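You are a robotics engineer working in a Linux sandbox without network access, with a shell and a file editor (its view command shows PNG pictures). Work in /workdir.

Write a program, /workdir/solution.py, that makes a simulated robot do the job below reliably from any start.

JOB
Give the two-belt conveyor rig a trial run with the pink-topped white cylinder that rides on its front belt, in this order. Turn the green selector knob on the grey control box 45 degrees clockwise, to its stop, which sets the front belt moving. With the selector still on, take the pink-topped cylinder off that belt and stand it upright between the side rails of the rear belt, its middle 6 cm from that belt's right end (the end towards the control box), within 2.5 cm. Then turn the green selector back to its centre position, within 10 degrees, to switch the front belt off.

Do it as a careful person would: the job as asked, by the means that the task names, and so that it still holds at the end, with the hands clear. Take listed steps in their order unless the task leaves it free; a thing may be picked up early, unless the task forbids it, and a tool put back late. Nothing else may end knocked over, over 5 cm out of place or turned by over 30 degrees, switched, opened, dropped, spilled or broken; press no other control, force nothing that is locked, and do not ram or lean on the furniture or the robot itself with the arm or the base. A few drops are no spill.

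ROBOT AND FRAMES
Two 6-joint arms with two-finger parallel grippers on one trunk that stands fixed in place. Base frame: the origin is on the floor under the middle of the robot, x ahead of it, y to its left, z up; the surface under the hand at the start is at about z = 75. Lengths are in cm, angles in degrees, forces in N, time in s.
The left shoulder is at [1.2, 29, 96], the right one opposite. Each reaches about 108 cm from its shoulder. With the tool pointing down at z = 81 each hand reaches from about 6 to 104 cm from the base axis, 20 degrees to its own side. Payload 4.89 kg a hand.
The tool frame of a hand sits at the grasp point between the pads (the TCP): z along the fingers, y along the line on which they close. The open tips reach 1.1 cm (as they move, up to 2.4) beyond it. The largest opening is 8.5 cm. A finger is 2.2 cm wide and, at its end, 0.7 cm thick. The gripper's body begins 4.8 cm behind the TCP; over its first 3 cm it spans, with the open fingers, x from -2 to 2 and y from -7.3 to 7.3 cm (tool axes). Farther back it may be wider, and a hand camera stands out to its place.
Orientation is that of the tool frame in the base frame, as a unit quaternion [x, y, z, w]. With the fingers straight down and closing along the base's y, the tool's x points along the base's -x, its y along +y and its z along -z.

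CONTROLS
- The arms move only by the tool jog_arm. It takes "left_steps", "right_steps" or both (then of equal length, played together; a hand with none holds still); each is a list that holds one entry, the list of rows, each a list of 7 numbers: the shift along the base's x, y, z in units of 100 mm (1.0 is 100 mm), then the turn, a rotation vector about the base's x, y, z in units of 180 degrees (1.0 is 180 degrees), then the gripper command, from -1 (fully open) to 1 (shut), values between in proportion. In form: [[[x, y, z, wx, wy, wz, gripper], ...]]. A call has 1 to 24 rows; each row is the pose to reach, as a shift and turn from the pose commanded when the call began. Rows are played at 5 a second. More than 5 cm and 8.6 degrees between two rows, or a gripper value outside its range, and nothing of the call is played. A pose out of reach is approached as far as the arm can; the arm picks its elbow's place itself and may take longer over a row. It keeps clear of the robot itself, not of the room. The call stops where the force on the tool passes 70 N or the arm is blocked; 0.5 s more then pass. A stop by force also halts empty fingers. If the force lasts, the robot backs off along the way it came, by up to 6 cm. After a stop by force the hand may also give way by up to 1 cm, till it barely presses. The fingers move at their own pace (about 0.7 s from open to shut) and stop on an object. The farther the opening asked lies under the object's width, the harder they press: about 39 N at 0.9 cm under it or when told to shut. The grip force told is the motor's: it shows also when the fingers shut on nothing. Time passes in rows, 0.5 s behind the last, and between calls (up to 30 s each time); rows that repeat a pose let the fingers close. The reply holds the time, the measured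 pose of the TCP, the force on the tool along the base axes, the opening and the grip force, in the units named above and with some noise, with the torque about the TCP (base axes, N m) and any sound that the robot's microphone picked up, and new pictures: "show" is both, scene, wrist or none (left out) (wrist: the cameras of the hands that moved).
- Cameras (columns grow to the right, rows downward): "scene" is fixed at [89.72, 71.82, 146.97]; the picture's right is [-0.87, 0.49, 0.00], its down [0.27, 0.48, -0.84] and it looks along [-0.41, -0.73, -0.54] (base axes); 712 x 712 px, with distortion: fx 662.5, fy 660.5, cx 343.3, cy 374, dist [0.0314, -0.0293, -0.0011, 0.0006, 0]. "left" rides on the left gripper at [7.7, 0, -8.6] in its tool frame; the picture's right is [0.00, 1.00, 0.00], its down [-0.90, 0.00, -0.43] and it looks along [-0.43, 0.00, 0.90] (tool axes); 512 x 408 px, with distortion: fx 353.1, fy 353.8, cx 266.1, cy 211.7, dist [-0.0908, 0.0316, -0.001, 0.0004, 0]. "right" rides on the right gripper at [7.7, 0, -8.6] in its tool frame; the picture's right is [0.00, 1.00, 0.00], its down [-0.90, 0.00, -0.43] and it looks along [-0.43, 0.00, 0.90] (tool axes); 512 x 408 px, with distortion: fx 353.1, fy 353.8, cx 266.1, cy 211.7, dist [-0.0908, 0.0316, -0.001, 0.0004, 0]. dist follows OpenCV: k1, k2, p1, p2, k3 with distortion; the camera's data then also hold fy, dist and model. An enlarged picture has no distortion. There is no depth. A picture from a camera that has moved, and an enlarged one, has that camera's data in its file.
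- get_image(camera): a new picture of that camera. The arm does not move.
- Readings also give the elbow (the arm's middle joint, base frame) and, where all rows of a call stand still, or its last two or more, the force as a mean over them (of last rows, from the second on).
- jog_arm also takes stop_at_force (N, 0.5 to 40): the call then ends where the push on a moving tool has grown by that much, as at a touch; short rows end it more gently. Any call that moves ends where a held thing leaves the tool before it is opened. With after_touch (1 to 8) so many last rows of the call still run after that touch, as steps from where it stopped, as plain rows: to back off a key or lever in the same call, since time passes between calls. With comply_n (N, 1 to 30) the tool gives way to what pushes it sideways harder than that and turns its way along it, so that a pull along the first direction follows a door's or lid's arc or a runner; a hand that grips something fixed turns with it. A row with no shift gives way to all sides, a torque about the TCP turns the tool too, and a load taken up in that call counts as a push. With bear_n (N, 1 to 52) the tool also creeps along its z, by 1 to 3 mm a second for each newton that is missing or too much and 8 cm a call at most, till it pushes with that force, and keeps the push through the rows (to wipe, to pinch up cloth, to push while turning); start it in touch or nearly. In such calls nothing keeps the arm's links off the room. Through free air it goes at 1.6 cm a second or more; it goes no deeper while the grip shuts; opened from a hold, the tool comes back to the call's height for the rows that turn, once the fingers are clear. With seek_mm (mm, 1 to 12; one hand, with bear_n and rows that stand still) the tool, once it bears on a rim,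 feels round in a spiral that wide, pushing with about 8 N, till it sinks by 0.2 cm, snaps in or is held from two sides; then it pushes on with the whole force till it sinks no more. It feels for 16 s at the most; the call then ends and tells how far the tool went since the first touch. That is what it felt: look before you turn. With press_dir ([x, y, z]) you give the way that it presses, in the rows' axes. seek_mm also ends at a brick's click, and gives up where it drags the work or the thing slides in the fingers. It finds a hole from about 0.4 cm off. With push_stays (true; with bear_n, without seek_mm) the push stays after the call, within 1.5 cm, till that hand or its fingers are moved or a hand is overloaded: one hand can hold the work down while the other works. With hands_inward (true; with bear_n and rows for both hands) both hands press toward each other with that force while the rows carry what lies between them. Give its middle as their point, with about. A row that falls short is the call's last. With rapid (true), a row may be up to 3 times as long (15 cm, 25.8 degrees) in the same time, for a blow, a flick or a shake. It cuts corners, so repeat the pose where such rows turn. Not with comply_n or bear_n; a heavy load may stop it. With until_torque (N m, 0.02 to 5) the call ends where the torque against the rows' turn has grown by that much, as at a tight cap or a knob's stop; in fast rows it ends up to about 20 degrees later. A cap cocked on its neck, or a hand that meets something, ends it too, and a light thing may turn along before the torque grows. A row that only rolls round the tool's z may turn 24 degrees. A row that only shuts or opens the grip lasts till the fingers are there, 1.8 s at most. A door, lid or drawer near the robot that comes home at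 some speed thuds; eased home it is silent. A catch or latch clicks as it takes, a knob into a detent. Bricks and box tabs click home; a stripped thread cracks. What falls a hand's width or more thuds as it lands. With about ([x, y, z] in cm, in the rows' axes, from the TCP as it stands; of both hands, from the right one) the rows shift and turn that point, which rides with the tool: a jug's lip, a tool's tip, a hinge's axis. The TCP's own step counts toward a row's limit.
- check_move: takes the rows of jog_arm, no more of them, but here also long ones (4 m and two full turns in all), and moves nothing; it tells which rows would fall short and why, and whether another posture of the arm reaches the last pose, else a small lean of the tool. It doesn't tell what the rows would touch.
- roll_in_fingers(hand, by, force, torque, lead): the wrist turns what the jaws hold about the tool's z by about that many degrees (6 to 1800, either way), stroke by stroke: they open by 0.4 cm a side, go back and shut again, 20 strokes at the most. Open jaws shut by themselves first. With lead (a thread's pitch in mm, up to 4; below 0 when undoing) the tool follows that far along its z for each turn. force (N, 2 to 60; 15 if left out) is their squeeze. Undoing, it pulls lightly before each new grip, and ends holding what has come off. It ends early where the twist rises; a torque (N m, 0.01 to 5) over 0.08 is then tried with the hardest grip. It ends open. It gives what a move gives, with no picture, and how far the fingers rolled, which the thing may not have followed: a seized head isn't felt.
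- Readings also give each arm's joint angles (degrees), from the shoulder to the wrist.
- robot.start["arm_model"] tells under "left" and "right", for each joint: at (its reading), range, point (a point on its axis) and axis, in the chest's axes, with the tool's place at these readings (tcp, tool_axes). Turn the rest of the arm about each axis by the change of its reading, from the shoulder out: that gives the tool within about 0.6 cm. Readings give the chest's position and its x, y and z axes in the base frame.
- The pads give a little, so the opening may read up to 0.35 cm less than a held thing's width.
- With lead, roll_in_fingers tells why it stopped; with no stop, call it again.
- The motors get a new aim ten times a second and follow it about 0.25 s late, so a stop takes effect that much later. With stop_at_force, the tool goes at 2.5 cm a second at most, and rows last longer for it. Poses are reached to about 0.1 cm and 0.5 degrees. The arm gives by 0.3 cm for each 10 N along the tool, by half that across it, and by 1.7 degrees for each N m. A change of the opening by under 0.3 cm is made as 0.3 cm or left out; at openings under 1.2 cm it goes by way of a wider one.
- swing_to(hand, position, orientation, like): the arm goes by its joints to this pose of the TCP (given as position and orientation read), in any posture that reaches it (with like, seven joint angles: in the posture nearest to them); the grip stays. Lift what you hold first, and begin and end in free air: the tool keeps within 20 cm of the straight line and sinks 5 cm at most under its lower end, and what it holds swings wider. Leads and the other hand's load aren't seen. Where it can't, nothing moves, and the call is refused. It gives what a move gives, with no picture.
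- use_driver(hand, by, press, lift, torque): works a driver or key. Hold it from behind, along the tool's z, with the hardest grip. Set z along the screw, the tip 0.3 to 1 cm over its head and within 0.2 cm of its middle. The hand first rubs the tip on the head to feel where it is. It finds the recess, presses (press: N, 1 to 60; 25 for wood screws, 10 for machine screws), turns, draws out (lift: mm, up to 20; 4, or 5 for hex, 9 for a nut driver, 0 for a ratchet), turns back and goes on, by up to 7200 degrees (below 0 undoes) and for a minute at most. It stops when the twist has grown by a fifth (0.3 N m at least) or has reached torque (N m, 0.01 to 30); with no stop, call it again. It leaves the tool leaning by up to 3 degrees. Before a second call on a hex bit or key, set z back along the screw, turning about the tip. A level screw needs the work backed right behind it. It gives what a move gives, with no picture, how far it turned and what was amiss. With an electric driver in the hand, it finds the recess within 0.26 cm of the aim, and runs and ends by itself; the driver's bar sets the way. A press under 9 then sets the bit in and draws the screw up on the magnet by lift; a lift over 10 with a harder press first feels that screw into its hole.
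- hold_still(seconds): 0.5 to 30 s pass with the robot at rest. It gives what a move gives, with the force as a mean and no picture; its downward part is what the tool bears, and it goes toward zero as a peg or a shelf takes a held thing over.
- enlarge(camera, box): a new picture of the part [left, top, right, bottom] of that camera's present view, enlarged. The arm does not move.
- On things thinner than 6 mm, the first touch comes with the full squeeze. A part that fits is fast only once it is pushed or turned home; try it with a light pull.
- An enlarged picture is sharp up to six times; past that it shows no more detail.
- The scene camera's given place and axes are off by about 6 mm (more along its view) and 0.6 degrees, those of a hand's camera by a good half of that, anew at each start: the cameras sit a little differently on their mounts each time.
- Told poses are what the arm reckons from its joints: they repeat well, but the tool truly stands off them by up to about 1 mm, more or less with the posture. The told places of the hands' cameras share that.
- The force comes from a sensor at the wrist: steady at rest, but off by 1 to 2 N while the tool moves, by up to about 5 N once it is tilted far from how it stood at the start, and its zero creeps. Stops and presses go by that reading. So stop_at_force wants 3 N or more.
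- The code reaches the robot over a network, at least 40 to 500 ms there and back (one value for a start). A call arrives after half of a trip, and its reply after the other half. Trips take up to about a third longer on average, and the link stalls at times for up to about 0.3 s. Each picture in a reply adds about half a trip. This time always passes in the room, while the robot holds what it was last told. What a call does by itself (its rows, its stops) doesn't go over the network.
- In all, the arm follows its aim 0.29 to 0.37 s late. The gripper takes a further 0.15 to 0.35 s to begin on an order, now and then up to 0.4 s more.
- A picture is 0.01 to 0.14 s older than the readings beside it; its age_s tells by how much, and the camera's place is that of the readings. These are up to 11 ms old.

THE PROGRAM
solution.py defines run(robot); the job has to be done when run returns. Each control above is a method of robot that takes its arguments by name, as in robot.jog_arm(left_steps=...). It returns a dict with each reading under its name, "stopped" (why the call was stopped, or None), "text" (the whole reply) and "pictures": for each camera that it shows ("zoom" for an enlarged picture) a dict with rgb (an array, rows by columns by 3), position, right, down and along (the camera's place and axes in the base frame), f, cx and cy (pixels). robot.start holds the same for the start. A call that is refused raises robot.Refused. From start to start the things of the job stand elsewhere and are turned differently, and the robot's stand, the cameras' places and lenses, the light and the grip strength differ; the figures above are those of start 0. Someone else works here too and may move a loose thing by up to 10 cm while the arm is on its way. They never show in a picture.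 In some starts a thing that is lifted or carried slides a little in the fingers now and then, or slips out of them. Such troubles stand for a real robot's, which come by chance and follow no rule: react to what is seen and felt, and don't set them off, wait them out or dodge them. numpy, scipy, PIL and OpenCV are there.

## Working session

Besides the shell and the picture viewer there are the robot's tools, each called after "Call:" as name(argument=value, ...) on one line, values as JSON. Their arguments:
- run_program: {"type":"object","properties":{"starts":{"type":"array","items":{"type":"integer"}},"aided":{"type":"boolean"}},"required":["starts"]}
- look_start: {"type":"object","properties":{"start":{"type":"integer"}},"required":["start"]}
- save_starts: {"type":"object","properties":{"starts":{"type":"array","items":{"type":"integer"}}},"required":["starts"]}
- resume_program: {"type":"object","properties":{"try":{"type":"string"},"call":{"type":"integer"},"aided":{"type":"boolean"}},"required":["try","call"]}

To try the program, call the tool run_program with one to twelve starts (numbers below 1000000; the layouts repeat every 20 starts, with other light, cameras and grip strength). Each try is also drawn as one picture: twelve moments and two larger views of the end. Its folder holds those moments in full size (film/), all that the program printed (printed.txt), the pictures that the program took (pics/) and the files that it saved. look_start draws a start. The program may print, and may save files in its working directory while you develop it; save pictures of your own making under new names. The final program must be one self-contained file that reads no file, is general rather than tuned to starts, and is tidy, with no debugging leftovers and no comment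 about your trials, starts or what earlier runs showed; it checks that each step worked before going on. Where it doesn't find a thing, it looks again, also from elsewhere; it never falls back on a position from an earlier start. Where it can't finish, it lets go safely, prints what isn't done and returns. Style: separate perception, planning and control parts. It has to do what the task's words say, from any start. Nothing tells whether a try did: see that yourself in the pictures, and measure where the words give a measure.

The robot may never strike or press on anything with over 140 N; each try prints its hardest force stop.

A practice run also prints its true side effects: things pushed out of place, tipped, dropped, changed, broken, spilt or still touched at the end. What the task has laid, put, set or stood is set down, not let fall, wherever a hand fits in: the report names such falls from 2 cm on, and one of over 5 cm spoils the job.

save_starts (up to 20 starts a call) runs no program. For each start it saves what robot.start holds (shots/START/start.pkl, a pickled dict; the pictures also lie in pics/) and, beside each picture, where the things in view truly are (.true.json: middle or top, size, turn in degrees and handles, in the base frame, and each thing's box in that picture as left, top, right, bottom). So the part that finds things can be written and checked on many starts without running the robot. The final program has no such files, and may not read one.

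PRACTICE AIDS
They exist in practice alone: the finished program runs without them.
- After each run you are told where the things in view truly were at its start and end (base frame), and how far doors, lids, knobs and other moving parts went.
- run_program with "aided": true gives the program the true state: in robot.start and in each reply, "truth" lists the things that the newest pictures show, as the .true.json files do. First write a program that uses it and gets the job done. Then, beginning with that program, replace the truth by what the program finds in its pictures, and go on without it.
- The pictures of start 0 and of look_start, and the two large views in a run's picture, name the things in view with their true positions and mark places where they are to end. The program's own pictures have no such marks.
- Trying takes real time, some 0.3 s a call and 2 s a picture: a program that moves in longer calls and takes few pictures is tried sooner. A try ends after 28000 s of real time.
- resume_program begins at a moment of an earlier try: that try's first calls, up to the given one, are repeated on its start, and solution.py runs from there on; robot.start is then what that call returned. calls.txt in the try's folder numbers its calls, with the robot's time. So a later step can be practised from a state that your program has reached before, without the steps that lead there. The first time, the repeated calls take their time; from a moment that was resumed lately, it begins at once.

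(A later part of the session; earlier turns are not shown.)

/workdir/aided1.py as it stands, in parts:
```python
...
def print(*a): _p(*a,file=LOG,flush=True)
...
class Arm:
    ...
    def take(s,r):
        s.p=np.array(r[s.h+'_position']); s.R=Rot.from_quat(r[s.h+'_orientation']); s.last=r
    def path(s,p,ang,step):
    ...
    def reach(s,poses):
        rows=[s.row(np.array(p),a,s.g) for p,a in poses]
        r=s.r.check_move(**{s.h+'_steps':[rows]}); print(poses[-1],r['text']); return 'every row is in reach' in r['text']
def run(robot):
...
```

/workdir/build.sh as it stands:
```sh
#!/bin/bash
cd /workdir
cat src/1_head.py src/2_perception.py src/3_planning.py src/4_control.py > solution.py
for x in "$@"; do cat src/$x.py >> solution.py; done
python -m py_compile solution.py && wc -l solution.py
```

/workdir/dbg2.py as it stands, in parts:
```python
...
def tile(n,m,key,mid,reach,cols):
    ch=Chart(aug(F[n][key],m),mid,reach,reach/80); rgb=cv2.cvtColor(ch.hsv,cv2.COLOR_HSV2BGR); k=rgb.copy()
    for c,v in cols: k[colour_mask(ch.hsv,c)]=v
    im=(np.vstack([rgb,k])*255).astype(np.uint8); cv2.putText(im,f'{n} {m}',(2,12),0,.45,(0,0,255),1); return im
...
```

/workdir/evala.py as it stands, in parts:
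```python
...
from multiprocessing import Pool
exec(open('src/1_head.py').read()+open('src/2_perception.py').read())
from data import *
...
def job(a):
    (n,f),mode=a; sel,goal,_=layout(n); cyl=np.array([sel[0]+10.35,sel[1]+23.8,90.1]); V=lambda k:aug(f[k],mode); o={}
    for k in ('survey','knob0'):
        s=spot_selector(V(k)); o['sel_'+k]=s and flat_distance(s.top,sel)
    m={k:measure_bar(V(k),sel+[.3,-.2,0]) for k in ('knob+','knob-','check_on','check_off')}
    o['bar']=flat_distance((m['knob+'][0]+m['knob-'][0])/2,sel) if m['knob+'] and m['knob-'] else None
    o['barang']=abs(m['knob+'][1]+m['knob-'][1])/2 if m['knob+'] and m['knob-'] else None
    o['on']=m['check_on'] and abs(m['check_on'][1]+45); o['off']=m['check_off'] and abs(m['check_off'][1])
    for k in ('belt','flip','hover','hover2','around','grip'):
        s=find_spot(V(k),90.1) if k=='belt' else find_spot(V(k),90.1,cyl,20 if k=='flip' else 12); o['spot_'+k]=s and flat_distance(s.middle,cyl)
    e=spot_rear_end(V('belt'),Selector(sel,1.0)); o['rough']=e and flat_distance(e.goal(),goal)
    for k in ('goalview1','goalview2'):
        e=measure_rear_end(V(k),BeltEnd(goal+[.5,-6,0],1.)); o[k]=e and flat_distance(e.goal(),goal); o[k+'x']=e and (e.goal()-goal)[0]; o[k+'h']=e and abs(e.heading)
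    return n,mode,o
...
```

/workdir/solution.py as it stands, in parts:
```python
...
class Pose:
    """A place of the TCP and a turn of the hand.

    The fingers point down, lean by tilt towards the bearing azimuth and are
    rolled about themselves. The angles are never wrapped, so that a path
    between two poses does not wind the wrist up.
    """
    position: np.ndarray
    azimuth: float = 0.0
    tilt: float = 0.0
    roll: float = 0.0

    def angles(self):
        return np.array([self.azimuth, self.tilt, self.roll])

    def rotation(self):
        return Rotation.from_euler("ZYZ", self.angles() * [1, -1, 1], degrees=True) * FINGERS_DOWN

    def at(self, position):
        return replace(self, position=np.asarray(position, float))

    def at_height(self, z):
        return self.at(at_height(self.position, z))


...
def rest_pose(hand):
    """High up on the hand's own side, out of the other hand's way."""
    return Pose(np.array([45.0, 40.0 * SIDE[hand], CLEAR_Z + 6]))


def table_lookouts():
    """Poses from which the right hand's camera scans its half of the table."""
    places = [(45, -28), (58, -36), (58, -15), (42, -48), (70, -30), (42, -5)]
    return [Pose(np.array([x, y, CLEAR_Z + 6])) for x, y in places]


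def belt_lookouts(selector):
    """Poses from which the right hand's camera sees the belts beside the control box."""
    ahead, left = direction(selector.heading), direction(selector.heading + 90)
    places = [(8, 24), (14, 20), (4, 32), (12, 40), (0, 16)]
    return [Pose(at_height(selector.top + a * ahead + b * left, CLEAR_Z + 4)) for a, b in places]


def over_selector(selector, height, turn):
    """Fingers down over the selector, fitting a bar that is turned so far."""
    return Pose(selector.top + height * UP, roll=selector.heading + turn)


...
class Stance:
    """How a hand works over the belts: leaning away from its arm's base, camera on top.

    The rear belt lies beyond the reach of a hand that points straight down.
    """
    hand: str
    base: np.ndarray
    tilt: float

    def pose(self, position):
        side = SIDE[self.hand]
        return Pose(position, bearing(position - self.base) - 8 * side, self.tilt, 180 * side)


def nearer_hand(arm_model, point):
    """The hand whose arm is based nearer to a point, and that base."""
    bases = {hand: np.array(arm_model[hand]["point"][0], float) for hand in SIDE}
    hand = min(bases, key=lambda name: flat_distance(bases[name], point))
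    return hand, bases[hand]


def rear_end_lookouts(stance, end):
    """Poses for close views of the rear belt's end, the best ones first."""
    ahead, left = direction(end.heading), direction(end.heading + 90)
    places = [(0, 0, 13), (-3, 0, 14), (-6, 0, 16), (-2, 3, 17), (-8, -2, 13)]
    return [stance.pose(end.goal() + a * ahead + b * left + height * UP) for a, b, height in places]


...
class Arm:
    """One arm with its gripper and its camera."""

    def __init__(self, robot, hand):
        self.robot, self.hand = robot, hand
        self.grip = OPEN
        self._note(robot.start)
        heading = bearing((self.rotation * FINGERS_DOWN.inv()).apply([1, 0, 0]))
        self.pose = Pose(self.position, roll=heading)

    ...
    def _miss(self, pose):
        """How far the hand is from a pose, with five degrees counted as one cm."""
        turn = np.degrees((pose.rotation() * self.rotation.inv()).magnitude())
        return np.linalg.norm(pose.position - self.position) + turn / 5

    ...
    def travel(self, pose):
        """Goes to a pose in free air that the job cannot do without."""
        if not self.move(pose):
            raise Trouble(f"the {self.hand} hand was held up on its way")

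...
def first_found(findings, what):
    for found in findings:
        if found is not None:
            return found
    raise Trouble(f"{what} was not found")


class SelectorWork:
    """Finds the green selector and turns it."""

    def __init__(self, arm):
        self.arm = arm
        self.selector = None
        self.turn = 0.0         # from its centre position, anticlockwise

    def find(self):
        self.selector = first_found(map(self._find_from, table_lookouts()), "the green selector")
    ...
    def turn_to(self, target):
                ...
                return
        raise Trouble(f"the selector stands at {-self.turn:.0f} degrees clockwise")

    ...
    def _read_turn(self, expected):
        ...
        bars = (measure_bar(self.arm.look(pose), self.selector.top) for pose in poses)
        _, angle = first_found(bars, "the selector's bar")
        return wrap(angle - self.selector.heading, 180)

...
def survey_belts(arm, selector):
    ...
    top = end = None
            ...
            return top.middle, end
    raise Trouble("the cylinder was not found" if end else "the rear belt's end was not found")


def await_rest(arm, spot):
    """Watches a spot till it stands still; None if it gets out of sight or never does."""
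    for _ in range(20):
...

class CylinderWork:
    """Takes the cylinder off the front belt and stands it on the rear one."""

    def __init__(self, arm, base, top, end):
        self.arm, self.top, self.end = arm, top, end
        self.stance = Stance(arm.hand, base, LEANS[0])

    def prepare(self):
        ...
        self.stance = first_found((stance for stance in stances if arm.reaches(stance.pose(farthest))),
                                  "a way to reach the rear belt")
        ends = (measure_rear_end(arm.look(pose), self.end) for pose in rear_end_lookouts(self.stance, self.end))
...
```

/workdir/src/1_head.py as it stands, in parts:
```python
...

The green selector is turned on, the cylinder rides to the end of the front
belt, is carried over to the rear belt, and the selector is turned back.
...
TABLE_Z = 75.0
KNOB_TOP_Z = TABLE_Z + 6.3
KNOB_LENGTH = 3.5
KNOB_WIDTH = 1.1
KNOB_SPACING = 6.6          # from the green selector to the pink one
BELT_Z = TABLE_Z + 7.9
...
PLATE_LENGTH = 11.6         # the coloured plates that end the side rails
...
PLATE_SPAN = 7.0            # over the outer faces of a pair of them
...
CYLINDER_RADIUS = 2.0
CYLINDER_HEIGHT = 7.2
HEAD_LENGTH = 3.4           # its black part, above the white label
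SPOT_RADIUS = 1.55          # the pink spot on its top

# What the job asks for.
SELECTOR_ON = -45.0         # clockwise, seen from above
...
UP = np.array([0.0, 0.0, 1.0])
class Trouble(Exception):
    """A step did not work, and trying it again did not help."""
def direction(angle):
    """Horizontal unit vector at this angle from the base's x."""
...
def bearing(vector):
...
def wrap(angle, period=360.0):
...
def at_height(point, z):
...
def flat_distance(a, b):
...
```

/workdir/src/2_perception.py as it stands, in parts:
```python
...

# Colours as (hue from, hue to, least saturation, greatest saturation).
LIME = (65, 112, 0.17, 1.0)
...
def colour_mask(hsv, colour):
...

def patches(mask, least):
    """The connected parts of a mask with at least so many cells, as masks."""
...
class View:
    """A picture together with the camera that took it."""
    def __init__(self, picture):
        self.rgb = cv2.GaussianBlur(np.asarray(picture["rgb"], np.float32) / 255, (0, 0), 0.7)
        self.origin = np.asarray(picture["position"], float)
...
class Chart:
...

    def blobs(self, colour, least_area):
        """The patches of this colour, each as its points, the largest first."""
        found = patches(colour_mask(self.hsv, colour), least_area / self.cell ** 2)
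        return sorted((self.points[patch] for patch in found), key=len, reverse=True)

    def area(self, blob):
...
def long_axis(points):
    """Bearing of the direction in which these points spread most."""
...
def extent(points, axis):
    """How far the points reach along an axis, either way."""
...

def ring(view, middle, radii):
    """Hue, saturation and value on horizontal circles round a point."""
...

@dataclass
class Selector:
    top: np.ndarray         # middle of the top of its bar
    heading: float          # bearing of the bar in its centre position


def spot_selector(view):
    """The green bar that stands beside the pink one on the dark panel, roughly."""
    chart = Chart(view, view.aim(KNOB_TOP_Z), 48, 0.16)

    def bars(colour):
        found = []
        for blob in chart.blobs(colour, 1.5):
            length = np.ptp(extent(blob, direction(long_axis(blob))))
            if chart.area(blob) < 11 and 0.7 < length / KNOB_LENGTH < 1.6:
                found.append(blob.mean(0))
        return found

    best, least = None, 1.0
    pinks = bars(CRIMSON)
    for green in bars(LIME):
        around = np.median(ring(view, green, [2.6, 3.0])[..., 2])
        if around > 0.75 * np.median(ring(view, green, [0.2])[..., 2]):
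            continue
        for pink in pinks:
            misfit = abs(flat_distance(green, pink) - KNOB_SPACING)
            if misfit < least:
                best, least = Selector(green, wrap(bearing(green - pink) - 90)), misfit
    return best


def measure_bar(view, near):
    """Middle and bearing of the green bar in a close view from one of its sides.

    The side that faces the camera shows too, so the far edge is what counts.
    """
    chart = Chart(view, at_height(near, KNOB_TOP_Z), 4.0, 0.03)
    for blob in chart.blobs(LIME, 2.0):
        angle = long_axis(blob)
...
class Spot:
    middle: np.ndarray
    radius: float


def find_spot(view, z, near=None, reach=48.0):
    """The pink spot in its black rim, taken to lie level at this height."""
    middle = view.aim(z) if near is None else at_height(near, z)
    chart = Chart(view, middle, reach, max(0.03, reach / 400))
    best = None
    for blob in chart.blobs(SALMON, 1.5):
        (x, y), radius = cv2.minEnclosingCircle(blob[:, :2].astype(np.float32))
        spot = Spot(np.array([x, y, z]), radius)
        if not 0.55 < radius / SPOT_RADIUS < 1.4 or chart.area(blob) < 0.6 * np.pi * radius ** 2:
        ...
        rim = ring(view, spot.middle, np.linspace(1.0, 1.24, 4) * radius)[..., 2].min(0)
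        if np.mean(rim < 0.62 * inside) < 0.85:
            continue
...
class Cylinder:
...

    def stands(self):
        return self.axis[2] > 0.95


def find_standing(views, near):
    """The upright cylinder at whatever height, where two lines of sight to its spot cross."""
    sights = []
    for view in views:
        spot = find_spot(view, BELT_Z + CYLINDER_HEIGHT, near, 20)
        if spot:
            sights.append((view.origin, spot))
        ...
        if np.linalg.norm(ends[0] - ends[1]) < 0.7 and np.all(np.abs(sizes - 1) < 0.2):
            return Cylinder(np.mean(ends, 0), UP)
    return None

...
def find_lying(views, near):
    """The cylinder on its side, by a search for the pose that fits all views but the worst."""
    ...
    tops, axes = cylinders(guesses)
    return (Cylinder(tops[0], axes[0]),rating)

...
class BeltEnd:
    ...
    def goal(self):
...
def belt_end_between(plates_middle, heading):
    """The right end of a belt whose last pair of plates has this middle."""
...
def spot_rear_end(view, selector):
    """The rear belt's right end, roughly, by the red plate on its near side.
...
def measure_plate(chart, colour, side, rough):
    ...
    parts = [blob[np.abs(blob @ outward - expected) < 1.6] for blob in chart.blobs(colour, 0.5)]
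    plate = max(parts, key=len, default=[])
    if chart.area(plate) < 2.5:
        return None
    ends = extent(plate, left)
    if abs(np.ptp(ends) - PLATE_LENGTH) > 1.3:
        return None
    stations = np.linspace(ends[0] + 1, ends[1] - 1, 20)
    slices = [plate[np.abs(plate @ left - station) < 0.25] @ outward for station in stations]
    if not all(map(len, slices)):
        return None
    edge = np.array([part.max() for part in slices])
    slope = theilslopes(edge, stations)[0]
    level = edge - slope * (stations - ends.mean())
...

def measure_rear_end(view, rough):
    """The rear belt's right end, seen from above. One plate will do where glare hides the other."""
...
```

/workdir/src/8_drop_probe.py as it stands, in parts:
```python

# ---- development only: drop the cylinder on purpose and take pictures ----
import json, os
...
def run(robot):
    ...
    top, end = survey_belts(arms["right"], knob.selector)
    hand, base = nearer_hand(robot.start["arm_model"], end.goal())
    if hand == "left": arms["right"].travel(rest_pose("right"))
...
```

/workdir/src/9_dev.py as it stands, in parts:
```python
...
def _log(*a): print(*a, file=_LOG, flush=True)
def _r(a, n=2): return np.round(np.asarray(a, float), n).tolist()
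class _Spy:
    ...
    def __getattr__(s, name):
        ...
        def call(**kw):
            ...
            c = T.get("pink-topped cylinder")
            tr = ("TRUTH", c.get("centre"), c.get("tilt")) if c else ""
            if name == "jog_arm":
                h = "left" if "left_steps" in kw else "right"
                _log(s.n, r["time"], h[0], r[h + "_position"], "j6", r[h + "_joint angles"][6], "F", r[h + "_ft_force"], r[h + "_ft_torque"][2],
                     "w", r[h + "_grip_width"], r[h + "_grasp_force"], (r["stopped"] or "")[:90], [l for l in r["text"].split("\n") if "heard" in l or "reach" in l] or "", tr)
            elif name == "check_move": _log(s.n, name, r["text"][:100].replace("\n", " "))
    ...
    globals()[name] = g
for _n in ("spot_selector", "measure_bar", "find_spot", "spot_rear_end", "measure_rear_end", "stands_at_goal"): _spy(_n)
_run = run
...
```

View /tmp/a.png

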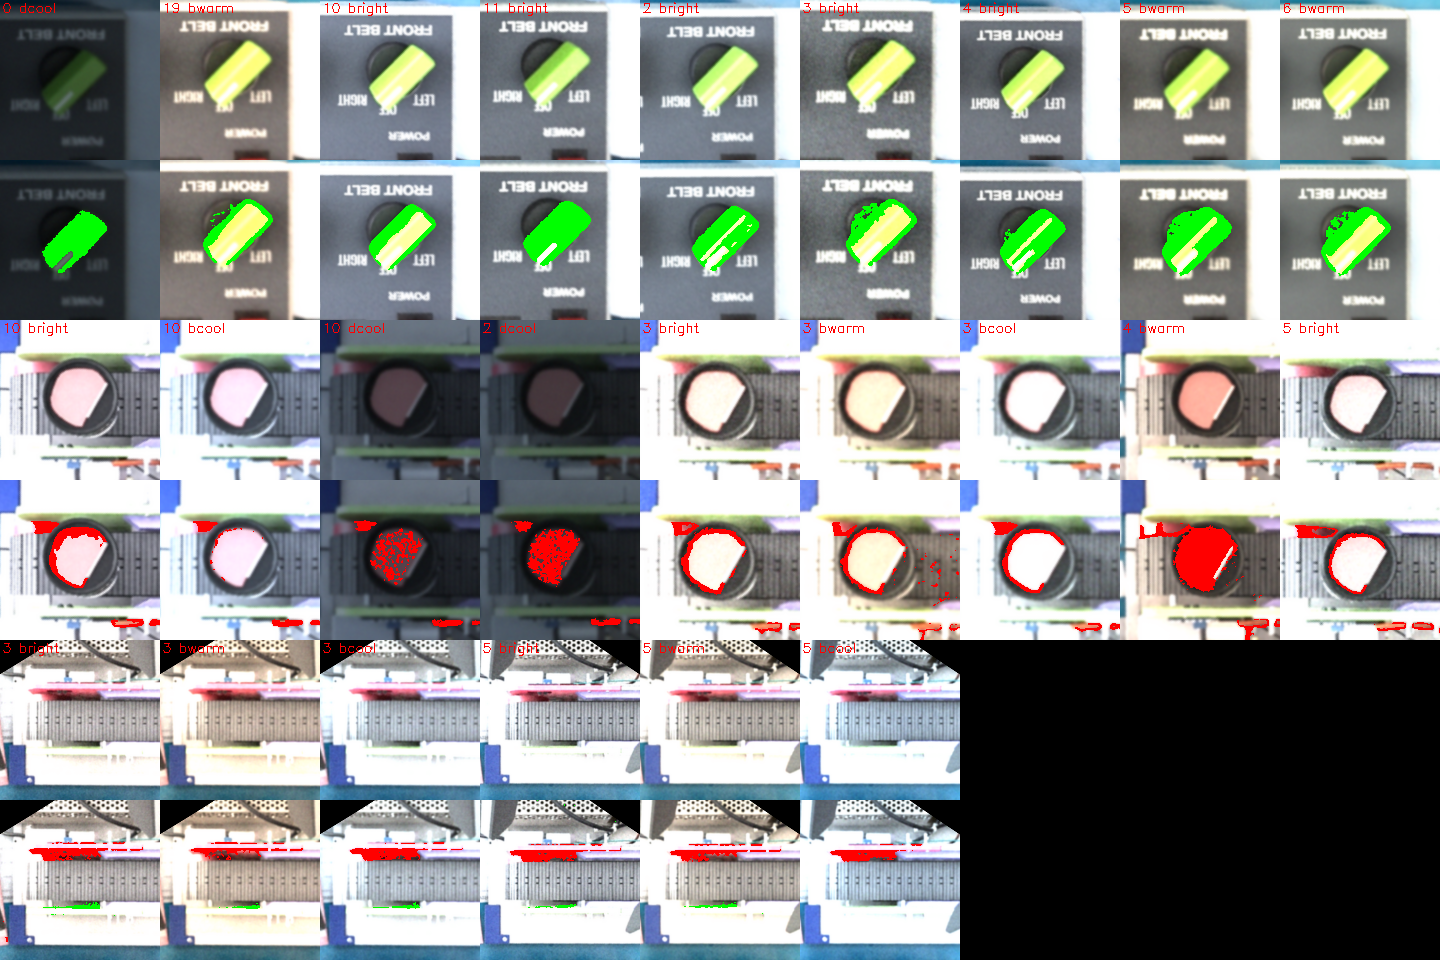

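```bash
cd /workdir && python - <<'E'
p='src/2_perception.py'; s=open(p).read()
a=s.index("# Colours as"); b=s.index("def patches")
s=s[:a]+'''@dataclass
class Colour:
    hues: tuple
    saturations: tuple
    palest_in_glare: float      # an overexposed camera washes colours out

    def mask(self, hsv):
        hue, saturation, value = np.moveaxis(hsv, -1, 0)
        glare = value > 0.96
        in_hues = np.abs(wrap(hue - np.mean(self.hues))) <= np.ptp(self.hues) / 2
        if self.palest_in_glare == 0:
            in_hues |= glare & (saturation < 0.25)
        palest = np.where(glare, self.palest_in_glare, self.saturations[0])
        return in_hues & (value > 0.11) & (saturation >= palest) & (saturation <= self.saturations[1])


LIME = Colour((54, 115), (0.17, 1.0), 0.12)
CRIMSON = Colour((-50, -2), (0.25, 1.0), 0.12)
SALMON = Colour((-25, 20), (0.15, 0.52), 0.0)


def white_balanced(rgb):
    """The picture without its colour cast, which is judged by its greyish parts."""
    pixels = rgb[::4, ::4].reshape(-1, 3)
    pixels = pixels[(pixels.min(1) > 0.1) & (pixels.max(1) < 0.95)]
    tint = np.ones(3, np.float32)
    for limit in (0.35, 0.15):
        shares = pixels / tint
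        shares /= shares.mean(1, keepdims=True)
        greys = shares[np.ptp(shares, axis=1) < limit]
        if len(greys) > 200:
            tint *= np.median(greys, 0)
    return np.minimum(rgb * (tint.max() / tint), 1)


'''+s[b:]
s=s.replace('''        self.rgb = cv2.GaussianBlur(np.asarray(picture["rgb"], np.float32) / 255, (0, 0), 0.7)''',
'''        self.rgb = white_balanced(cv2.GaussianBlur(np.asarray(picture["rgb"], np.float32) / 255, (0, 0), 0.7))''')
s=s.replace('''    def blobs(self, colour, least_area):
        """The patches of this colour, each as its points, the largest first."""
        found = patches(colour_mask(self.hsv, colour), least_area / self.cell ** 2)
        return sorted((self.points[patch] for patch in found), key=len, reverse=True)
''','''    def blobs(self, colour, least_area, dimmest=0.0):
        """The patches of this colour, each as its points, the largest first.

        What is dimmer than the given share of a patch's brightness is left out of it.
        """
        value, least = self.hsv[..., 2], least_area / self.cell ** 2
        found = patches(colour.mask(self.hsv), least)
        if dimmest:
            found = [part for patch in found
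                     for part in patches(patch & (value > dimmest * np.percentile(value[patch], 80)), least)]
        return sorted((self.points[patch] for patch in found), key=len, reverse=True)
''')
s=s.replace('''def ring(view''','''def straight_edge(points, outward, margin):
    """Middle and outward bearing of the long edge that a blob shows roughly towards that bearing.

    So much is left out at both ends of the edge. None if the edge is broken or crooked.
    """
    across, along = points @ direction(outward), points @ direction(outward + 90)
    first, last = extent(points, direction(outward + 90))
    stations = np.linspace(first + margin, last - margin, 20)
    slices = [across[np.abs(along - station) < 0.1] for station in stations]
    seen = np.array([(station, part.max()) for station, part in zip(stations, slices) if len(part)])
    if len(seen) < 15:
        return None
    slope = theilslopes(seen[:, 1], seen[:, 0])[0]
    levels = seen[:, 1] - slope * (seen[:, 0] - stations.mean())
    if np.median(np.abs(levels - np.median(levels))) > 0.15:
        return None
    middle = np.median(levels) * direction(outward) + stations.mean() * direction(outward + 90)
    return middle, outward - np.degrees(np.arctan(slope))


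def ring(view''')
s=s.replace("for blob in chart.blobs(colour, 1.5):","for blob in chart.blobs(colour, 1.5, dimmest=0.45):")
a=s.index("    for blob in chart.blobs(LIME, 2.0):"); b=s.index("@dataclass\nclass Spot")
s=s[:a]+'''    for blob in chart.blobs(LIME, 2.0, dimmest=0.5):
        away = bearing(blob.mean(0) - view.origin)
        edge = straight_edge(blob, away + wrap(long_axis(blob) + 90 - away, 180), 0.7)
        if edge is None or chart.area(blob) > 10:
            continue
        middle, outward = edge
        along, across = direction(outward + 90), direction(outward)
        ends = extent(blob[(middle - blob) @ across < KNOB_WIDTH], along)
        if abs(np.ptp(ends) - KNOB_LENGTH) < 0.7:
            middle = along * ends.mean() + across * (middle @ across - KNOB_WIDTH / 2)
            return at_height(middle, KNOB_TOP_Z), wrap(outward + 90, 180)
    return None


'''+s[b:]
s=s.replace("for blob in chart.blobs(SALMON, 1.5):","for blob in chart.blobs(SALMON, 1.5, dimmest=0.65):")
s=s.replace("""        if np.mean(rim < 0.62 * inside) < 0.85:""","""        in_picture = ring(view, spot.middle, [radius])[..., 2].min() > 0
        if not in_picture or np.mean(rim < 0.62 * inside) < 0.85:""")
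a=s.index("    plate = max(parts, key=len"); b=s.index("def measure_rear_end")
s=s[:a]+'''    plate = max(parts, key=len, default=[])
    if chart.area(plate) < 2.5 or abs(np.ptp(extent(plate, left)) - PLATE_LENGTH) > 1.3:
        return None
    edge = straight_edge(plate, bearing(outward), 1.0)
    if edge is None or abs(wrap(edge[1] - rough.heading, 180)) > 12:
        return None
    middle, facing = edge
    return belt_end_between(middle - direction(facing) * PLATE_SPAN / 2,
                            rough.heading + wrap(facing - rough.heading, 180))


'''+s[b:]
open(p,'w').write(s)
E
sed -i "s/o\['rough'\]=e and flat_distance(e.goal(),goal)/o['rough']=e and flat_distance(e.goal(),goal); o['roughx']=e and (e.goal()-goal)[0]; o['roughyx']=e and (e.goal()-goal)[1]/" evala.py
sed -i "s/k\[colour_mask(ch.hsv,c)\]/k[c.mask(ch.hsv)]/" dbg2.py
time python evala.py
```

```text
                    plain       bright        bwarm        bcool      vbright         dark        dwarm        dcool
sel_survey      0x   0.45    0x   0.68    0x   0.70    0x   0.73    0x   0.84    0x   0.45    0x   0.48    0x   0.49
sel_knob0       0x   0.43    0x   0.53    0x   0.54    1x   0.59    1x   0.60    0x   0.42    0x   0.46    0x   0.46
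bar             0x   0.13    0x   0.44    0x   0.45    0x   0.54    0x   0.57    0x   0.13    0x   0.13    0x   0.13
barang          0x   0.45    0x   2.68    0x   1.05    0x   5.25    0x   5.88    0x   0.56    0x   0.58    0x   0.50
on              0x   0.41    0x   1.20    0x   1.37    0x   1.59    0x   1.72    0x   0.72    0x   1.10    0x   1.10
off             0x   0.09    0x   0.09    0x   0.27    0x   0.92    0x   0.95    0x   0.07    0x   0.07    0x   0.07
spot_belt       0x   0.58    0x   0.58    0x   0.58    0x   0.59    0x   0.56    0x   0.58    0x   0.54    0x   0.54
spot_flip       0x   0.63    0x   0.61    0x   0.61    0x   0.61    0x   0.62    0x   0.61    0x   0.61    0x   0.61
spot_hover      0x   0.61    0x   0.61    0x   0.61    0x   0.61    0x   0.60    0x   0.61    0x   0.61    0x   0.60
spot_hover2     0x   0.62    0x   0.62    0x   0.61    0x   0.62    0x   0.62    0x   0.62    0x   0.61    0x   0.61
spot_around     2x   0.35    2x   0.35    2x   0.35    2x   0.35    2x   0.35    2x   0.35    2x   0.36    2x   0.36
spot_grip       2x   0.35    2x   0.35    2x   0.36    2x   0.36    2x   0.35    3x   0.34    2x   0.36    2x   0.36
rough           0x   0.99    0x   0.99    0x   0.97    0x   1.01    0x   1.16    0x   0.92    0x   1.02    0x   1.02
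roughx          0x   0.22    0x   0.15    0x   0.16    0x   0.13    0x  -0.02    0x   0.20    0x   0.25    0x   0.25
roughyx         0x  -0.21    0x  -0.24    0x  -0.25    0x  -0.31    0x  -0.39    0x  -0.23    0x  -0.25    0x  -0.25
goalview1       0x   0.87    4x   0.87    4x   0.88    5x   0.88    7x   0.83    0x   0.86    0x   0.87    0x   0.88
goalview1x      0x  -0.35    4x  -0.41    4x  -0.41    5x  -0.43    7x  -0.43    0x  -0.34    0x  -0.34    0x  -0.34
goalview1h      0x   0.49    4x   0.65    4x   0.61    5x   0.39    7x   0.55    0x   0.47    0x   0.42    0x   0.50
goalview2       0x   0.89    2x   0.91    2x   0.89    2x   0.89    2x   0.88    0x   0.88    0x   0.88    0x   0.88
goalview2x      0x  -0.32    2x  -0.35    2x  -0.36    2x  -0.36    2x  -0.32    0x  -0.31    0x  -0.31    0x  -0.31
goalview2h      0x   0.58    2x   0.60    2x   0.56    2x   0.81    2x   0.80    0x   0.56    0x   0.74    0x   0.74
real	2m55.758s
user	5m24.525s
sys	0m20.057s
```

```bash
cd /workdir && python - <<'E'
p='src/2_perception.py'; s=open(p).read()
s=s.replace("""    radius: float


def find_spot""","""    radius: float
    whole: bool             # not cut by the picture's border


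def find_spot""")
a=s.index("        spot = Spot(np.array([x, y, z]), radius)"); b=s.index("@dataclass\nclass Cylinder")
s=s[:a]+'''        centre = np.array([x, y, z])
        if not 0.55 < radius / SPOT_RADIUS < 1.4 or chart.area(blob) < 0.6 * np.pi * radius ** 2:
            continue
        inside = np.median(ring(view, centre, [0.3 * radius, 0.5 * radius])[..., 2])
        rim = ring(view, centre, np.linspace(1.0, 1.24, 4) * radius)[..., 2]
        if np.mean(rim.min(0) < 0.62 * inside) >= 0.85:
            spots.append(Spot(centre, radius, rim[0].min() > 0))
    return min(spots, key=lambda spot: abs(spot.radius - SPOT_RADIUS), default=None)


'''+s[b:]
s=s.replace("""    best = None
    for blob in chart.blobs(SALMON""","""    spots = []
    for blob in chart.blobs(SALMON""")
s=s.replace("""        spot = find_spot(view, BELT_Z + CYLINDER_HEIGHT, near, 20)
        if spot:""","""        spot = find_spot(view, ON_BELT_TOP_Z, near, 20)
        if spot and spot.whole:""")
s=s.replace("""            return Cylinder(np.mean(ends, 0), UP)
""","""            top = np.mean(ends, 0)
            on_belt = abs(top[2] - ON_BELT_TOP_Z) < 1.1
            return Cylinder(at_height(top, ON_BELT_TOP_Z) if on_belt else top, UP)
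""")
s=s.replace("""    def stands(self):
        return self.axis[2] > 0.95
""","""    def stands(self):
        return self.axis[2] > 0.95

    def below_top(self, depth):
        return self.top - depth * self.axis
""")
s=s.replace("    return (Cylinder(tops[0], axes[0]),rating)","    return Cylinder(tops[0], axes[0]) if rating > 1.1 else None")
open(p,'w').write(s)
p='src/1_head.py'; s=open(p).read()
s=s.replace("HEAD_LENGTH = 3.4           # its black part, above the white label\n","")
s=s.replace("# the pink spot on its top\n","# the pink spot on its top\nON_BELT_TOP_Z = BELT_Z + CYLINDER_HEIGHT\n")
open(p,'w').write(s)
E
cat > src/3_planning.py <<'E'
# --------------------------------------------------------------------------
# Planning
# --------------------------------------------------------------------------

SIDE = {"left": 1.0, "right": -1.0}
FINGERS_DOWN = Rotation.from_quat([0, 1, 0, 0])
LOOK_Z = TABLE_Z + 30       # the fingers pass over everything here
CLEAR_Z = TABLE_Z + 35      # and here the hand can turn freely
GRASP_DEPTH = 2.3           # from the cylinder's top down to the TCP
CARRY_LIFT = 3.8            # takes its foot well over the rails
LEANS = (30.0, 38.0, 45.0, 52.0)
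RIGHTING_LEAN = 30.0


@dataclass
class Pose:
    """A place of the TCP and a turn of the hand.

    The fingers point down, lean by tilt towards the bearing azimuth and are
    rolled about themselves. The angles are never wrapped, so that a path
    between two poses does not wind the wrist up.
    """
    position: np.ndarray
    azimuth: float = 0.0
    tilt: float = 0.0
    roll: float = 0.0

    def angles(self):
        return np.array([self.azimuth, self.tilt, self.roll])

    def rotation(self):
        return Rotation.from_euler("ZYZ", self.angles() * [1, -1, 1], degrees=True) * FINGERS_DOWN

    def at(self, position):
        return replace(self, position=np.asarray(position, float))

    def shifted(self, shift):
        return self.at(self.position + shift)

    def at_height(self, z):
        return self.at(at_height(self.position, z))


def path(start, end, step, turn_step):
    """Evenly spaced poses after start and up to end, so many cm and degrees apart at the most."""
    shift, turn = end.position - start.position, end.angles() - start.angles()
    count = int(np.ceil(max(1, np.linalg.norm(shift) / step, np.abs(turn).sum() / turn_step)))
    return [Pose(start.position + shift * k / count, *(start.angles() + turn * k / count))
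            for k in range(1, count + 1)]


def rest_pose(hand):
    """High up on the hand's own side, out of the other hand's way."""
    return Pose(np.array([45.0, 40.0 * SIDE[hand], CLEAR_Z + 6]))


def table_lookouts():
    """Poses from which the right hand's camera scans its half of the table."""
    places = [(45, -28), (58, -36), (58, -15), (42, -48), (70, -30), (42, -5)]
    return [Pose(np.array([x, y, CLEAR_Z + 6])) for x, y in places]


def belt_lookouts(selector):
    """Poses from which the right hand's camera sees the belts beside the control box."""
    ahead, left = direction(selector.heading), direction(selector.heading + 90)
    places = [(8, 24), (14, 20), (4, 32), (12, 40), (0, 16)]
    return [Pose(at_height(selector.top + a * ahead + b * left, CLEAR_Z + 4)) for a, b in places]


def over_selector(selector, height, turn):
    """Fingers down over the selector, fitting a bar that is turned so far."""
    return Pose(selector.top + height * UP, roll=selector.heading + turn)


def nearer_hand(arm_model, point):
    """The hand whose arm is based nearer to a point, and that base."""
    bases = {hand: np.array(arm_model[hand]["point"][0], float) for hand in SIDE}
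    hand = min(bases, key=lambda name: flat_distance(bases[name], point))
    return hand, bases[hand]


@dataclass
class Stance:
    """How a hand works over the belts: leaning away from its arm's base, camera on top.

    The rear belt lies beyond the reach of a hand that points straight down.
    """
    hand: str
    base: np.ndarray
    tilt: float

    def outward(self, position):
        return bearing(position - self.base)

    def pose(self, position):
        side = SIDE[self.hand]
        return Pose(position, self.outward(position) - 8 * side, self.tilt, 180 * side)

    def wrist_turn(self, position, wanted):
        """The hand's whole turn about the vertical that the wrist allows, nearest to the wanted one."""
        neutral = self.outward(position) + 12 * SIDE[self.hand]
        return neutral + np.clip(wrap(wanted - neutral), -165, 165)

    def drawn_in(self, position):
        """A pose high up and near enough to the base for the hand to point down again."""
        distance = min(66.0, flat_distance(position, self.base))
        return self.pose(at_height(self.base + distance * direction(self.outward(position)), CLEAR_Z))


def rear_end_lookouts(stance, end):
    """Poses for close views of the rear belt's end, the best ones first."""
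    ahead, left = direction(end.heading), direction(end.heading + 90)
    places = [(0, 0, 13), (-3, 0, 14), (-2, 3, 17), (-7, -2, 14)]
    return [stance.pose(end.goal() + a * ahead + b * left + height * UP) for a, b, height in places]


def search_places(expected):
    """Where to look for the cylinder: where it should be, then round about."""
    return [expected] + [expected + 13 * direction(angle) for angle in (180, 90, -90, 0)]


def cylinder_lookouts(stance, place):
    """Poses that show one place from four sides."""
    outward = stance.outward(place)
    ahead, left = direction(outward), direction(outward + 90)
    return [stance.pose(at_height(place + a * ahead + b * left, LOOK_Z))
            for a, b in [(-5, -6), (-5, 6), (-14, 0), (0, 0)]]


def stands_at_goal(cylinder, end):
    miss = cylinder.top - at_height(end.goal(), ON_BELT_TOP_Z)
    return (cylinder.stands() and abs(miss[2]) < 0.5 and abs(miss @ direction(end.heading)) < 2.0
            and abs(miss @ direction(end.heading + 90)) < 1.4)


def righting_grasp(stance, cylinder):
    """A grasp of the lying cylinder that leans towards its foot, so that it can be stood up."""
    position = cylinder.below_top(GRASP_DEPTH) + 0.5 * UP
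    turn = stance.wrist_turn(position, bearing(cylinder.axis))
    outward = stance.outward(position)
    azimuth = outward + wrap(turn + 180 - outward)
    rise = np.degrees(np.arcsin(cylinder.axis[2]))
    return Pose(position, azimuth, RIGHTING_LEAN - rise, turn - azimuth)


def righted_pose(stance, grasp, cylinder, top):
    """The pose in which the cylinder, held by this righting grasp, stands with its top there."""
    top_in_hand = grasp.rotation().inv().apply(cylinder.top - grasp.position) * [1, 0, 1]
    pose = replace(stance.pose(top), tilt=90 - RIGHTING_LEAN, roll=0.0)
    return pose.shifted(-pose.rotation().apply(top_in_hand))


def turning_grasps(stance, cylinder):
    """Grasps of the lying cylinder after which rolling to 0 points its top at the robot."""
    pose = stance.pose(cylinder.below_top(CYLINDER_HEIGHT / 2) + 0.5 * UP)
    turn = stance.wrist_turn(pose.position, bearing(cylinder.axis) + 180)
    return [replace(pose, tilt=tilt, roll=turn - pose.azimuth) for tilt in (0.0, 8.0, 16.0)]


E
cat > src/4_control.py <<'E'
# --------------------------------------------------------------------------
# Control
# --------------------------------------------------------------------------

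KNOB_ATTEMPTS = 4
CYLINDER_ROUNDS = 12
ROWS_PER_CALL = 22

# Gripper commands.
OPEN = -1.0
ROUND_CYLINDER = -0.6
ROUND_BAR = 0.2
ON_BAR = 0.9
SHUT = 1.0


class Arm:
    """One arm with its gripper and its camera."""

    def __init__(self, robot, hand):
        self.robot, self.hand = robot, hand
        self.grip = OPEN
        self._note(robot.start)
        heading = bearing((self.rotation * FINGERS_DOWN.inv()).apply([1, 0, 0]))
        self.pose = Pose(self.position, roll=heading)

    def _note(self, reply):
        self.position = np.array(reply[self.hand + "_position"], float)
        self.rotation = Rotation.from_quat(reply[self.hand + "_orientation"])
        self.width = reply[self.hand + "_grip_width"]

    def _steps(self, poses):
        rows = [np.r_[(pose.position - self.position) / 10,
                      (pose.rotation() * self.rotation.inv()).as_rotvec() / np.pi,
                      self.grip].tolist() for pose in poses]
        return {self.hand + "_steps": [rows]}

    def _miss(self, pose):
        """How far the hand is from a pose, with five degrees counted as one cm."""
        turn = np.degrees((pose.rotation() * self.rotation.inv()).magnitude())
        return np.linalg.norm(pose.position - self.position) + turn / 5

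    def _play(self, poses, **guards):
        while poses:
            part, poses = poses[:ROWS_PER_CALL], poses[ROWS_PER_CALL:]
            reply = self.robot.jog_arm(**self._steps(part), show="none", **guards)
            self._note(reply)
            if reply["stopped"] or self._miss(part[-1]) > 1.2:
                self.pose = min([self.pose] + part, key=self._miss).at(self.position)
                return False
            self.pose = part[-1]
        return True

    def move(self, pose, step=4.0, turn_step=7.0, **guards):
        """Goes straight to a pose, so many cm and degrees a row; tells whether it got there."""
        return self._play(path(self.pose, pose, step, turn_step) + [pose], **guards)

    def travel(self, pose):
        """Goes to a pose in free air that the job cannot do without."""
        if not (self.move(pose) or self.move(pose)):
            raise Trouble(f"the {self.hand} hand was held up on its way")

    def rise(self, z):
        if self.position[2] < z:
            self.move(self.pose.at_height(z), step=2.0)

    def lower(self, z):
        """Goes down gently, to this height or to a touch."""
        self.move(self.pose.at_height(z), step=0.5, stop_at_force=5)

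    def set_grip(self, command):
        self.grip = command
        self._play([self.pose] * 6)

    def reaches(self, *poses):
        """Whether the hand could go through these poses, one after the other."""
        rows = [row for start, end in zip((self.pose,) + poses, poses) for row in path(start, end, 30, 60)]
        return "every row is in reach" in self.robot.check_move(**self._steps(rows))["text"]

    def look(self, pose=None):
        if pose is not None:
            self.move(pose)
        return View(self.robot.get_image(camera=self.hand)["pictures"][self.hand])

    def holds_cylinder(self):
        return self.grip == SHUT and abs(self.width - 2 * CYLINDER_RADIUS) < 1.0


def first_found(findings, what):
    for found in findings:
        if found is not None:
            return found
    raise Trouble(f"{what} was not found")


class SelectorWork:
    """Finds the green selector and turns it."""

    def __init__(self, arm):
        self.arm = arm
        self.selector = None
        self.turn = 0.0         # from its centre position, anticlockwise

    def find(self):
        self.selector = first_found(map(self._find_from, table_lookouts()), "the green selector")

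    def _find_from(self, lookout):
        arm = self.arm
        arm.rise(LOOK_Z)
        rough = spot_selector(arm.look(lookout))
        if rough is None:
            return None
        rough = spot_selector(arm.look(over_selector(rough, 15, 0))) or rough
        # Views from opposite sides cancel the error of the camera's mount.
        bars = [measure_bar(arm.look(over_selector(rough, 8, side)), rough.top) for side in (-90, 90)]
        if any(bar is None for bar in bars):
            return None
        skews = [wrap(angle - rough.heading, 180) for _, angle in bars]
        top = np.mean([middle for middle, _ in bars], 0)
        if min(np.abs(skews)) > 10:
            self.turn = np.mean(skews)
            return Selector(top, rough.heading)
        return Selector(top, rough.heading + np.median(skews + [0.0]))

    def turn_to(self, target):
        """Turns the selector, sees that it is there, and takes the hand away."""
        try:
            for _ in range(KNOB_ATTEMPTS):
                self._twist(target)
                self.turn = self._read_turn(target)
                if abs(self.turn - target) < 5:
                    self.turn = target
                    return
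            raise Trouble(f"the selector stands at {-self.turn:.0f} degrees clockwise")
        finally:
            self._let_go()
            self.arm.travel(over_selector(self.selector, CLEAR_Z - KNOB_TOP_Z, 0))

    def _twist(self, target):
        arm = self.arm
        arm.travel(over_selector(self.selector, max(6, arm.position[2] - KNOB_TOP_Z), self.turn))
        arm.grip = ROUND_BAR
        arm.travel(over_selector(self.selector, 6, self.turn))
        if arm.move(over_selector(self.selector, 1.2, self.turn), step=1.0, stop_at_force=8):
            arm.set_grip(ON_BAR)
            if abs(arm.width - KNOB_WIDTH) < 0.5:
                self._roll_to(target)
        self._let_go()

    def _roll_to(self, target):
        if target == SELECTOR_ON:
            self.arm.move(over_selector(self.selector, 1.2, target + 5))
            self.arm.move(over_selector(self.selector, 1.2, target - 5), turn_step=0.7, until_torque=0.15)
        else:
            self.arm.move(over_selector(self.selector, 1.2, target))

    def _let_go(self):
        if self.arm.grip == ON_BAR:
            self.arm.set_grip(ROUND_BAR)
        self.arm.rise(KNOB_TOP_Z + 7)
        self.arm.grip = OPEN

    def _read_turn(self, expected):
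        poses = [over_selector(self.selector, height, expected + side)
                 for height in (8, 11) for side in (90, 45, -45)]
        bars = (measure_bar(self.arm.look(pose), self.selector.top) for pose in poses)
        _, angle = first_found(bars, "the selector's bar")
        return wrap(angle - self.selector.heading, 180)


def await_rest(arm, spot):
    """Watches a spot till it stands still; None if it gets out of sight or never does."""
    for _ in range(20):
        if spot is None:
            break
        arm.robot.hold_still(seconds=0.5)
        earlier, spot = spot, find_spot(arm.look(), ON_BELT_TOP_Z)
        if spot and flat_distance(spot.middle, earlier.middle) < 0.3:
            return spot
    return None


def survey_belts(arm, selector):
    """The cylinder's top once the belt has brought it to rest, and the rear belt's end, both roughly."""
    spot = end = None
    for lookout in belt_lookouts(selector):
        view = arm.look(lookout)
        end = end or spot_rear_end(view, selector)
        spot = spot or await_rest(arm, find_spot(view, ON_BELT_TOP_Z))
        if spot and end:
            return spot.middle, end
    raise Trouble("the cylinder was not found" if end else "the rear belt's end was not found")


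class CylinderWork:
    """Takes the cylinder off the front belt and stands it on the rear one.

    Each round begins with a fresh look at where and how the cylinder is, so a
    missed grasp, a slip or a poor set-down is made good by the next round.
    """

    def __init__(self, arm, base, top, end):
        self.arm, self.end = arm, end
        self.stance = Stance(arm.hand, base, LEANS[0])
        self.front_place = top      # of its top, on the front belt
        self.expected = top

    def transfer(self):
        try:
            self._prepare()
            cylinder = self._locate()
            for _ in range(CYLINDER_ROUNDS):
                if cylinder.stands():
                    self._carry_over(cylinder)
                else:
                    self._recover(cylinder)
                cylinder = self._locate()
                if stands_at_goal(cylinder, self.end):
                    return
            raise Trouble("the cylinder would not stand in its place")
        finally:
            self._withdraw()

    def _prepare(self):
        """Turns the hand over, picks its lean and takes a close look at the rear belt's end."""
        arm = self.arm
        arm.travel(self.stance.drawn_in(self.expected))
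        farthest = self.end.goal() + 2 * direction(self.end.heading) + 13 * UP
        stances = (replace(self.stance, tilt=lean) for lean in LEANS)
        self.stance = first_found((stance for stance in stances if arm.reaches(stance.pose(farthest))),
                                  "a way to reach the rear belt")
        ends = (measure_rear_end(arm.look(pose), self.end) for pose in rear_end_lookouts(self.stance, self.end))
        self.end = next(filter(None, ends), self.end)

    def _locate(self):
        self._let_go()
        return first_found(map(self._locate_near, search_places(self.expected)), "the cylinder")

    def _locate_near(self, place):
        views = []
        for pose in cylinder_lookouts(self.stance, place):
            views.append(self.arm.look(pose))
            standing = find_standing(views, place) if len(views) > 1 else None
            if standing:
                return standing
        return find_lying(views, place)

    def _carry_over(self, cylinder):
        arm = self.arm
        if not self._grasp_standing(cylinder.top):
            return
        pose = self.stance.pose(at_height(self.end.goal(), ON_BELT_TOP_Z - GRASP_DEPTH))
        if self._carry(pose.shifted(CARRY_LIFT * UP)):
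            held = find_spot(arm.look(), arm.position[2] + GRASP_DEPTH, arm.position, 5)
            self._set_down(pose.shifted((arm.position - held.middle) * [1, 1, 0]) if held else pose)

    def _grasp_standing(self, top):
        """Closes in on the cylinder, and stays with it if it is moved meanwhile."""
        arm = self.arm
        for height in (4, 4, 4, -GRASP_DEPTH):
            pass

    def _close_on(self, grasp):
        arm = self.arm
        arm.grip = ROUND_CYLINDER
        if not arm.move(grasp.shifted(7 * UP)):
            return False
        arm.move(grasp, step=1.0, stop_at_force=6)
        if arm.position[2] > grasp.position[2] + 1.3:
            return False
        arm.rise(arm.position[2] + 0.2)
        arm.set_grip(SHUT)
        return arm.holds_cylinder()

    def _carry(self, pose):
        """Lifts the cylinder to the height of a pose and takes it there; tells whether it is still held."""
        arm = self.arm
        arm.rise(pose.position[2])
        arrived = arm.holds_cylinder() and arm.move(pose, step=2.0)
        self.expected = arm.position
        return arrived and arm.holds_cylinder()

    def _set_down(self, pose):
        """Lowers the cylinder to a belt. An early touch may be a rail, so it then feels to both sides."""
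        arm = self.arm
        z = pose.position[2]
        for aside in (0.0, 0.9, -0.9, 0.0):
            if not self._carry(pose.shifted(CARRY_LIFT * UP + aside * direction(self.end.heading))):
                return
            arm.lower(z - 1.5)
            if arm.position[2] < z + 1.3:
                break
        arm.set_grip(ROUND_CYLINDER)

    def _recover(self, cylinder):
        """Stands a fallen cylinder on the front belt again, or first turns it so that this can be done."""
        arm = self.arm
        self.expected = cylinder.below_top(CYLINDER_HEIGHT / 2)
        grasp = righting_grasp(self.stance, cylinder)
        if arm.reaches(grasp.shifted(12 * UP), grasp):
            if self._close_on(grasp):
                pose = righted_pose(self.stance, arm.pose, cylinder, self.front_place)
                if self._carry(pose.shifted(2 * CARRY_LIFT * UP)):
                    self._set_down(pose)
            return
        grasps = turning_grasps(self.stance, cylinder)
        grasp = first_found((grasp for grasp in grasps if arm.reaches(grasp.shifted(7 * UP), grasp)),
                            "a way to take up the fallen cylinder")
        if self._close_on(grasp):
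            self._carry(replace(grasp, roll=0.0).shifted(6 * UP))

    def _let_go(self):
        """Puts down what the hand still holds, and lifts the open hand over everything."""
        arm = self.arm
        if arm.holds_cylinder():
            arm.lower(TABLE_Z + 2)
        if arm.grip == SHUT:
            arm.set_grip(ROUND_CYLINDER)
        arm.rise(ON_BELT_TOP_Z + 7)
        arm.grip = OPEN

    def _withdraw(self):
        self._let_go()
        self.arm.travel(self.stance.drawn_in(self.arm.position))
        self.arm.travel(Pose(self.arm.position))


class Trial:
    """The three steps of the job."""

    def __init__(self, robot):
        self.robot = robot
        self.left, self.right = Arm(robot, "left"), Arm(robot, "right")
        self.knob = SelectorWork(self.right)

    def switch_on(self):
        self.left.travel(rest_pose("left"))
        self.knob.find()
        self.knob.turn_to(SELECTOR_ON)

    def move_cylinder(self):
        top, end = survey_belts(self.right, self.knob.selector)
        hand, base = nearer_hand(self.robot.start["arm_model"], end.goal())
        if hand == "left":
            self.right.travel(rest_pose("right"))
        try:
            CylinderWork(self.left if hand == "left" else self.right, base, top, end).transfer()
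        finally:
            if hand == "left":
                self.left.travel(rest_pose("left"))

    def switch_off(self):
        self.knob.turn_to(0.0)

    def attempt(self, step, description):
        try:
            step()
        except (Trouble, self.robot.Refused) as trouble:
            print(f"Not done: {description} ({trouble}).")
            return False
        print(f"Done: {description}.")
        return True


def run(robot):
    trial = Trial(robot)
    if trial.attempt(trial.switch_on, "turning the green selector on"):
        trial.attempt(trial.move_cylinder, "standing the cylinder on the rear belt")
    else:
        print("Not done: standing the cylinder on the rear belt (the selector has to be on for that).")
    if trial.knob.selector is not None:
        trial.attempt(trial.switch_off, "turning the green selector back to its centre")
E
python - <<'E'
p='/workdir/src/4_control.py'; s=open(p).read()
a=s.index("        for height in (4, 4, 4, -GRASP_DEPTH):"); b=s.index("    def _close_on")
s=s[:a]+'''        self.expected = top
        for _ in range(3):
            spot = find_spot(arm.look(self.stance.pose(top + 4 * UP)), top[2], top, 12)
            if spot is None or abs(spot.radius / SPOT_RADIUS - 1) > 0.2:
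                return False
            was, top = top, spot.middle
            self.expected = top
            if flat_distance(was, top) < 1.0:
                break
        if not arm.move(self.stance.pose(top - GRASP_DEPTH * UP), step=1.5, stop_at_force=8):
            return False
        spot = find_spot(arm.look(), top[2], top, 5)
        if spot is None or flat_distance(spot.middle, top) > 1.0:
            return False
        arm.set_grip(SHUT)
        return arm.holds_cylinder()

'''+s[b:]
s=s.replace("    def _close_on(self, grasp):","    def _grasp_lying(self, grasp):").replace("self._close_on(","self._grasp_lying(")
open(p,'w').write(s)
p='/workdir/src/9_dev.py'; s=open(p).read()
s=s.replace('"stands_at_goal")','"stands_at_goal", "find_standing", "find_lying")')
s=s.replace('''tr = ("TRUTH", c.get("centre"), c.get("tilt")) if c else ""''','''tr = ("TRUTH", c.get("centre"), c.get("tilt"), _r((np.array(T["pink-spot cap"]["centre"]) - c["centre"]) / 3.2) if c.get("tilt") and "pink-spot cap" in T else "") if c else ""''')
open(p,'w').write(s)
E
cat > src/8_inject.py <<'E'


# ---- development only: fake one slip-out during the first carry ----
_real_carry = CylinderWork._carry
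_faked = []
def _carry(self, pose):
    arm = self.arm
    if _faked: return _real_carry(self, pose)
    _faked.append(1)
    robot = arm.robot
    rng = np.random.default_rng(int(robot.start["pictures"]["scene"]["f"] * 1000))
    arm.rise(pose.position[2])
    P = path(arm.pose, pose, 2, 7)
    k = int(rng.integers(0, len(P) - 3)); _log("FAKE SLIP at row", k)
    steps = arm._steps(P[:k + 4])
    for row in steps[arm.hand + "_steps"][0][k:]: row[6] = -0.3
    arm._note(robot.jog_arm(**steps, show="none")); arm.pose = P[k + 3]
    self.expected = arm.position
    return False
CylinderWork._carry = _carry
E
./build.sh 8_inject 9_dev
```

```text
1033 solution.py
```

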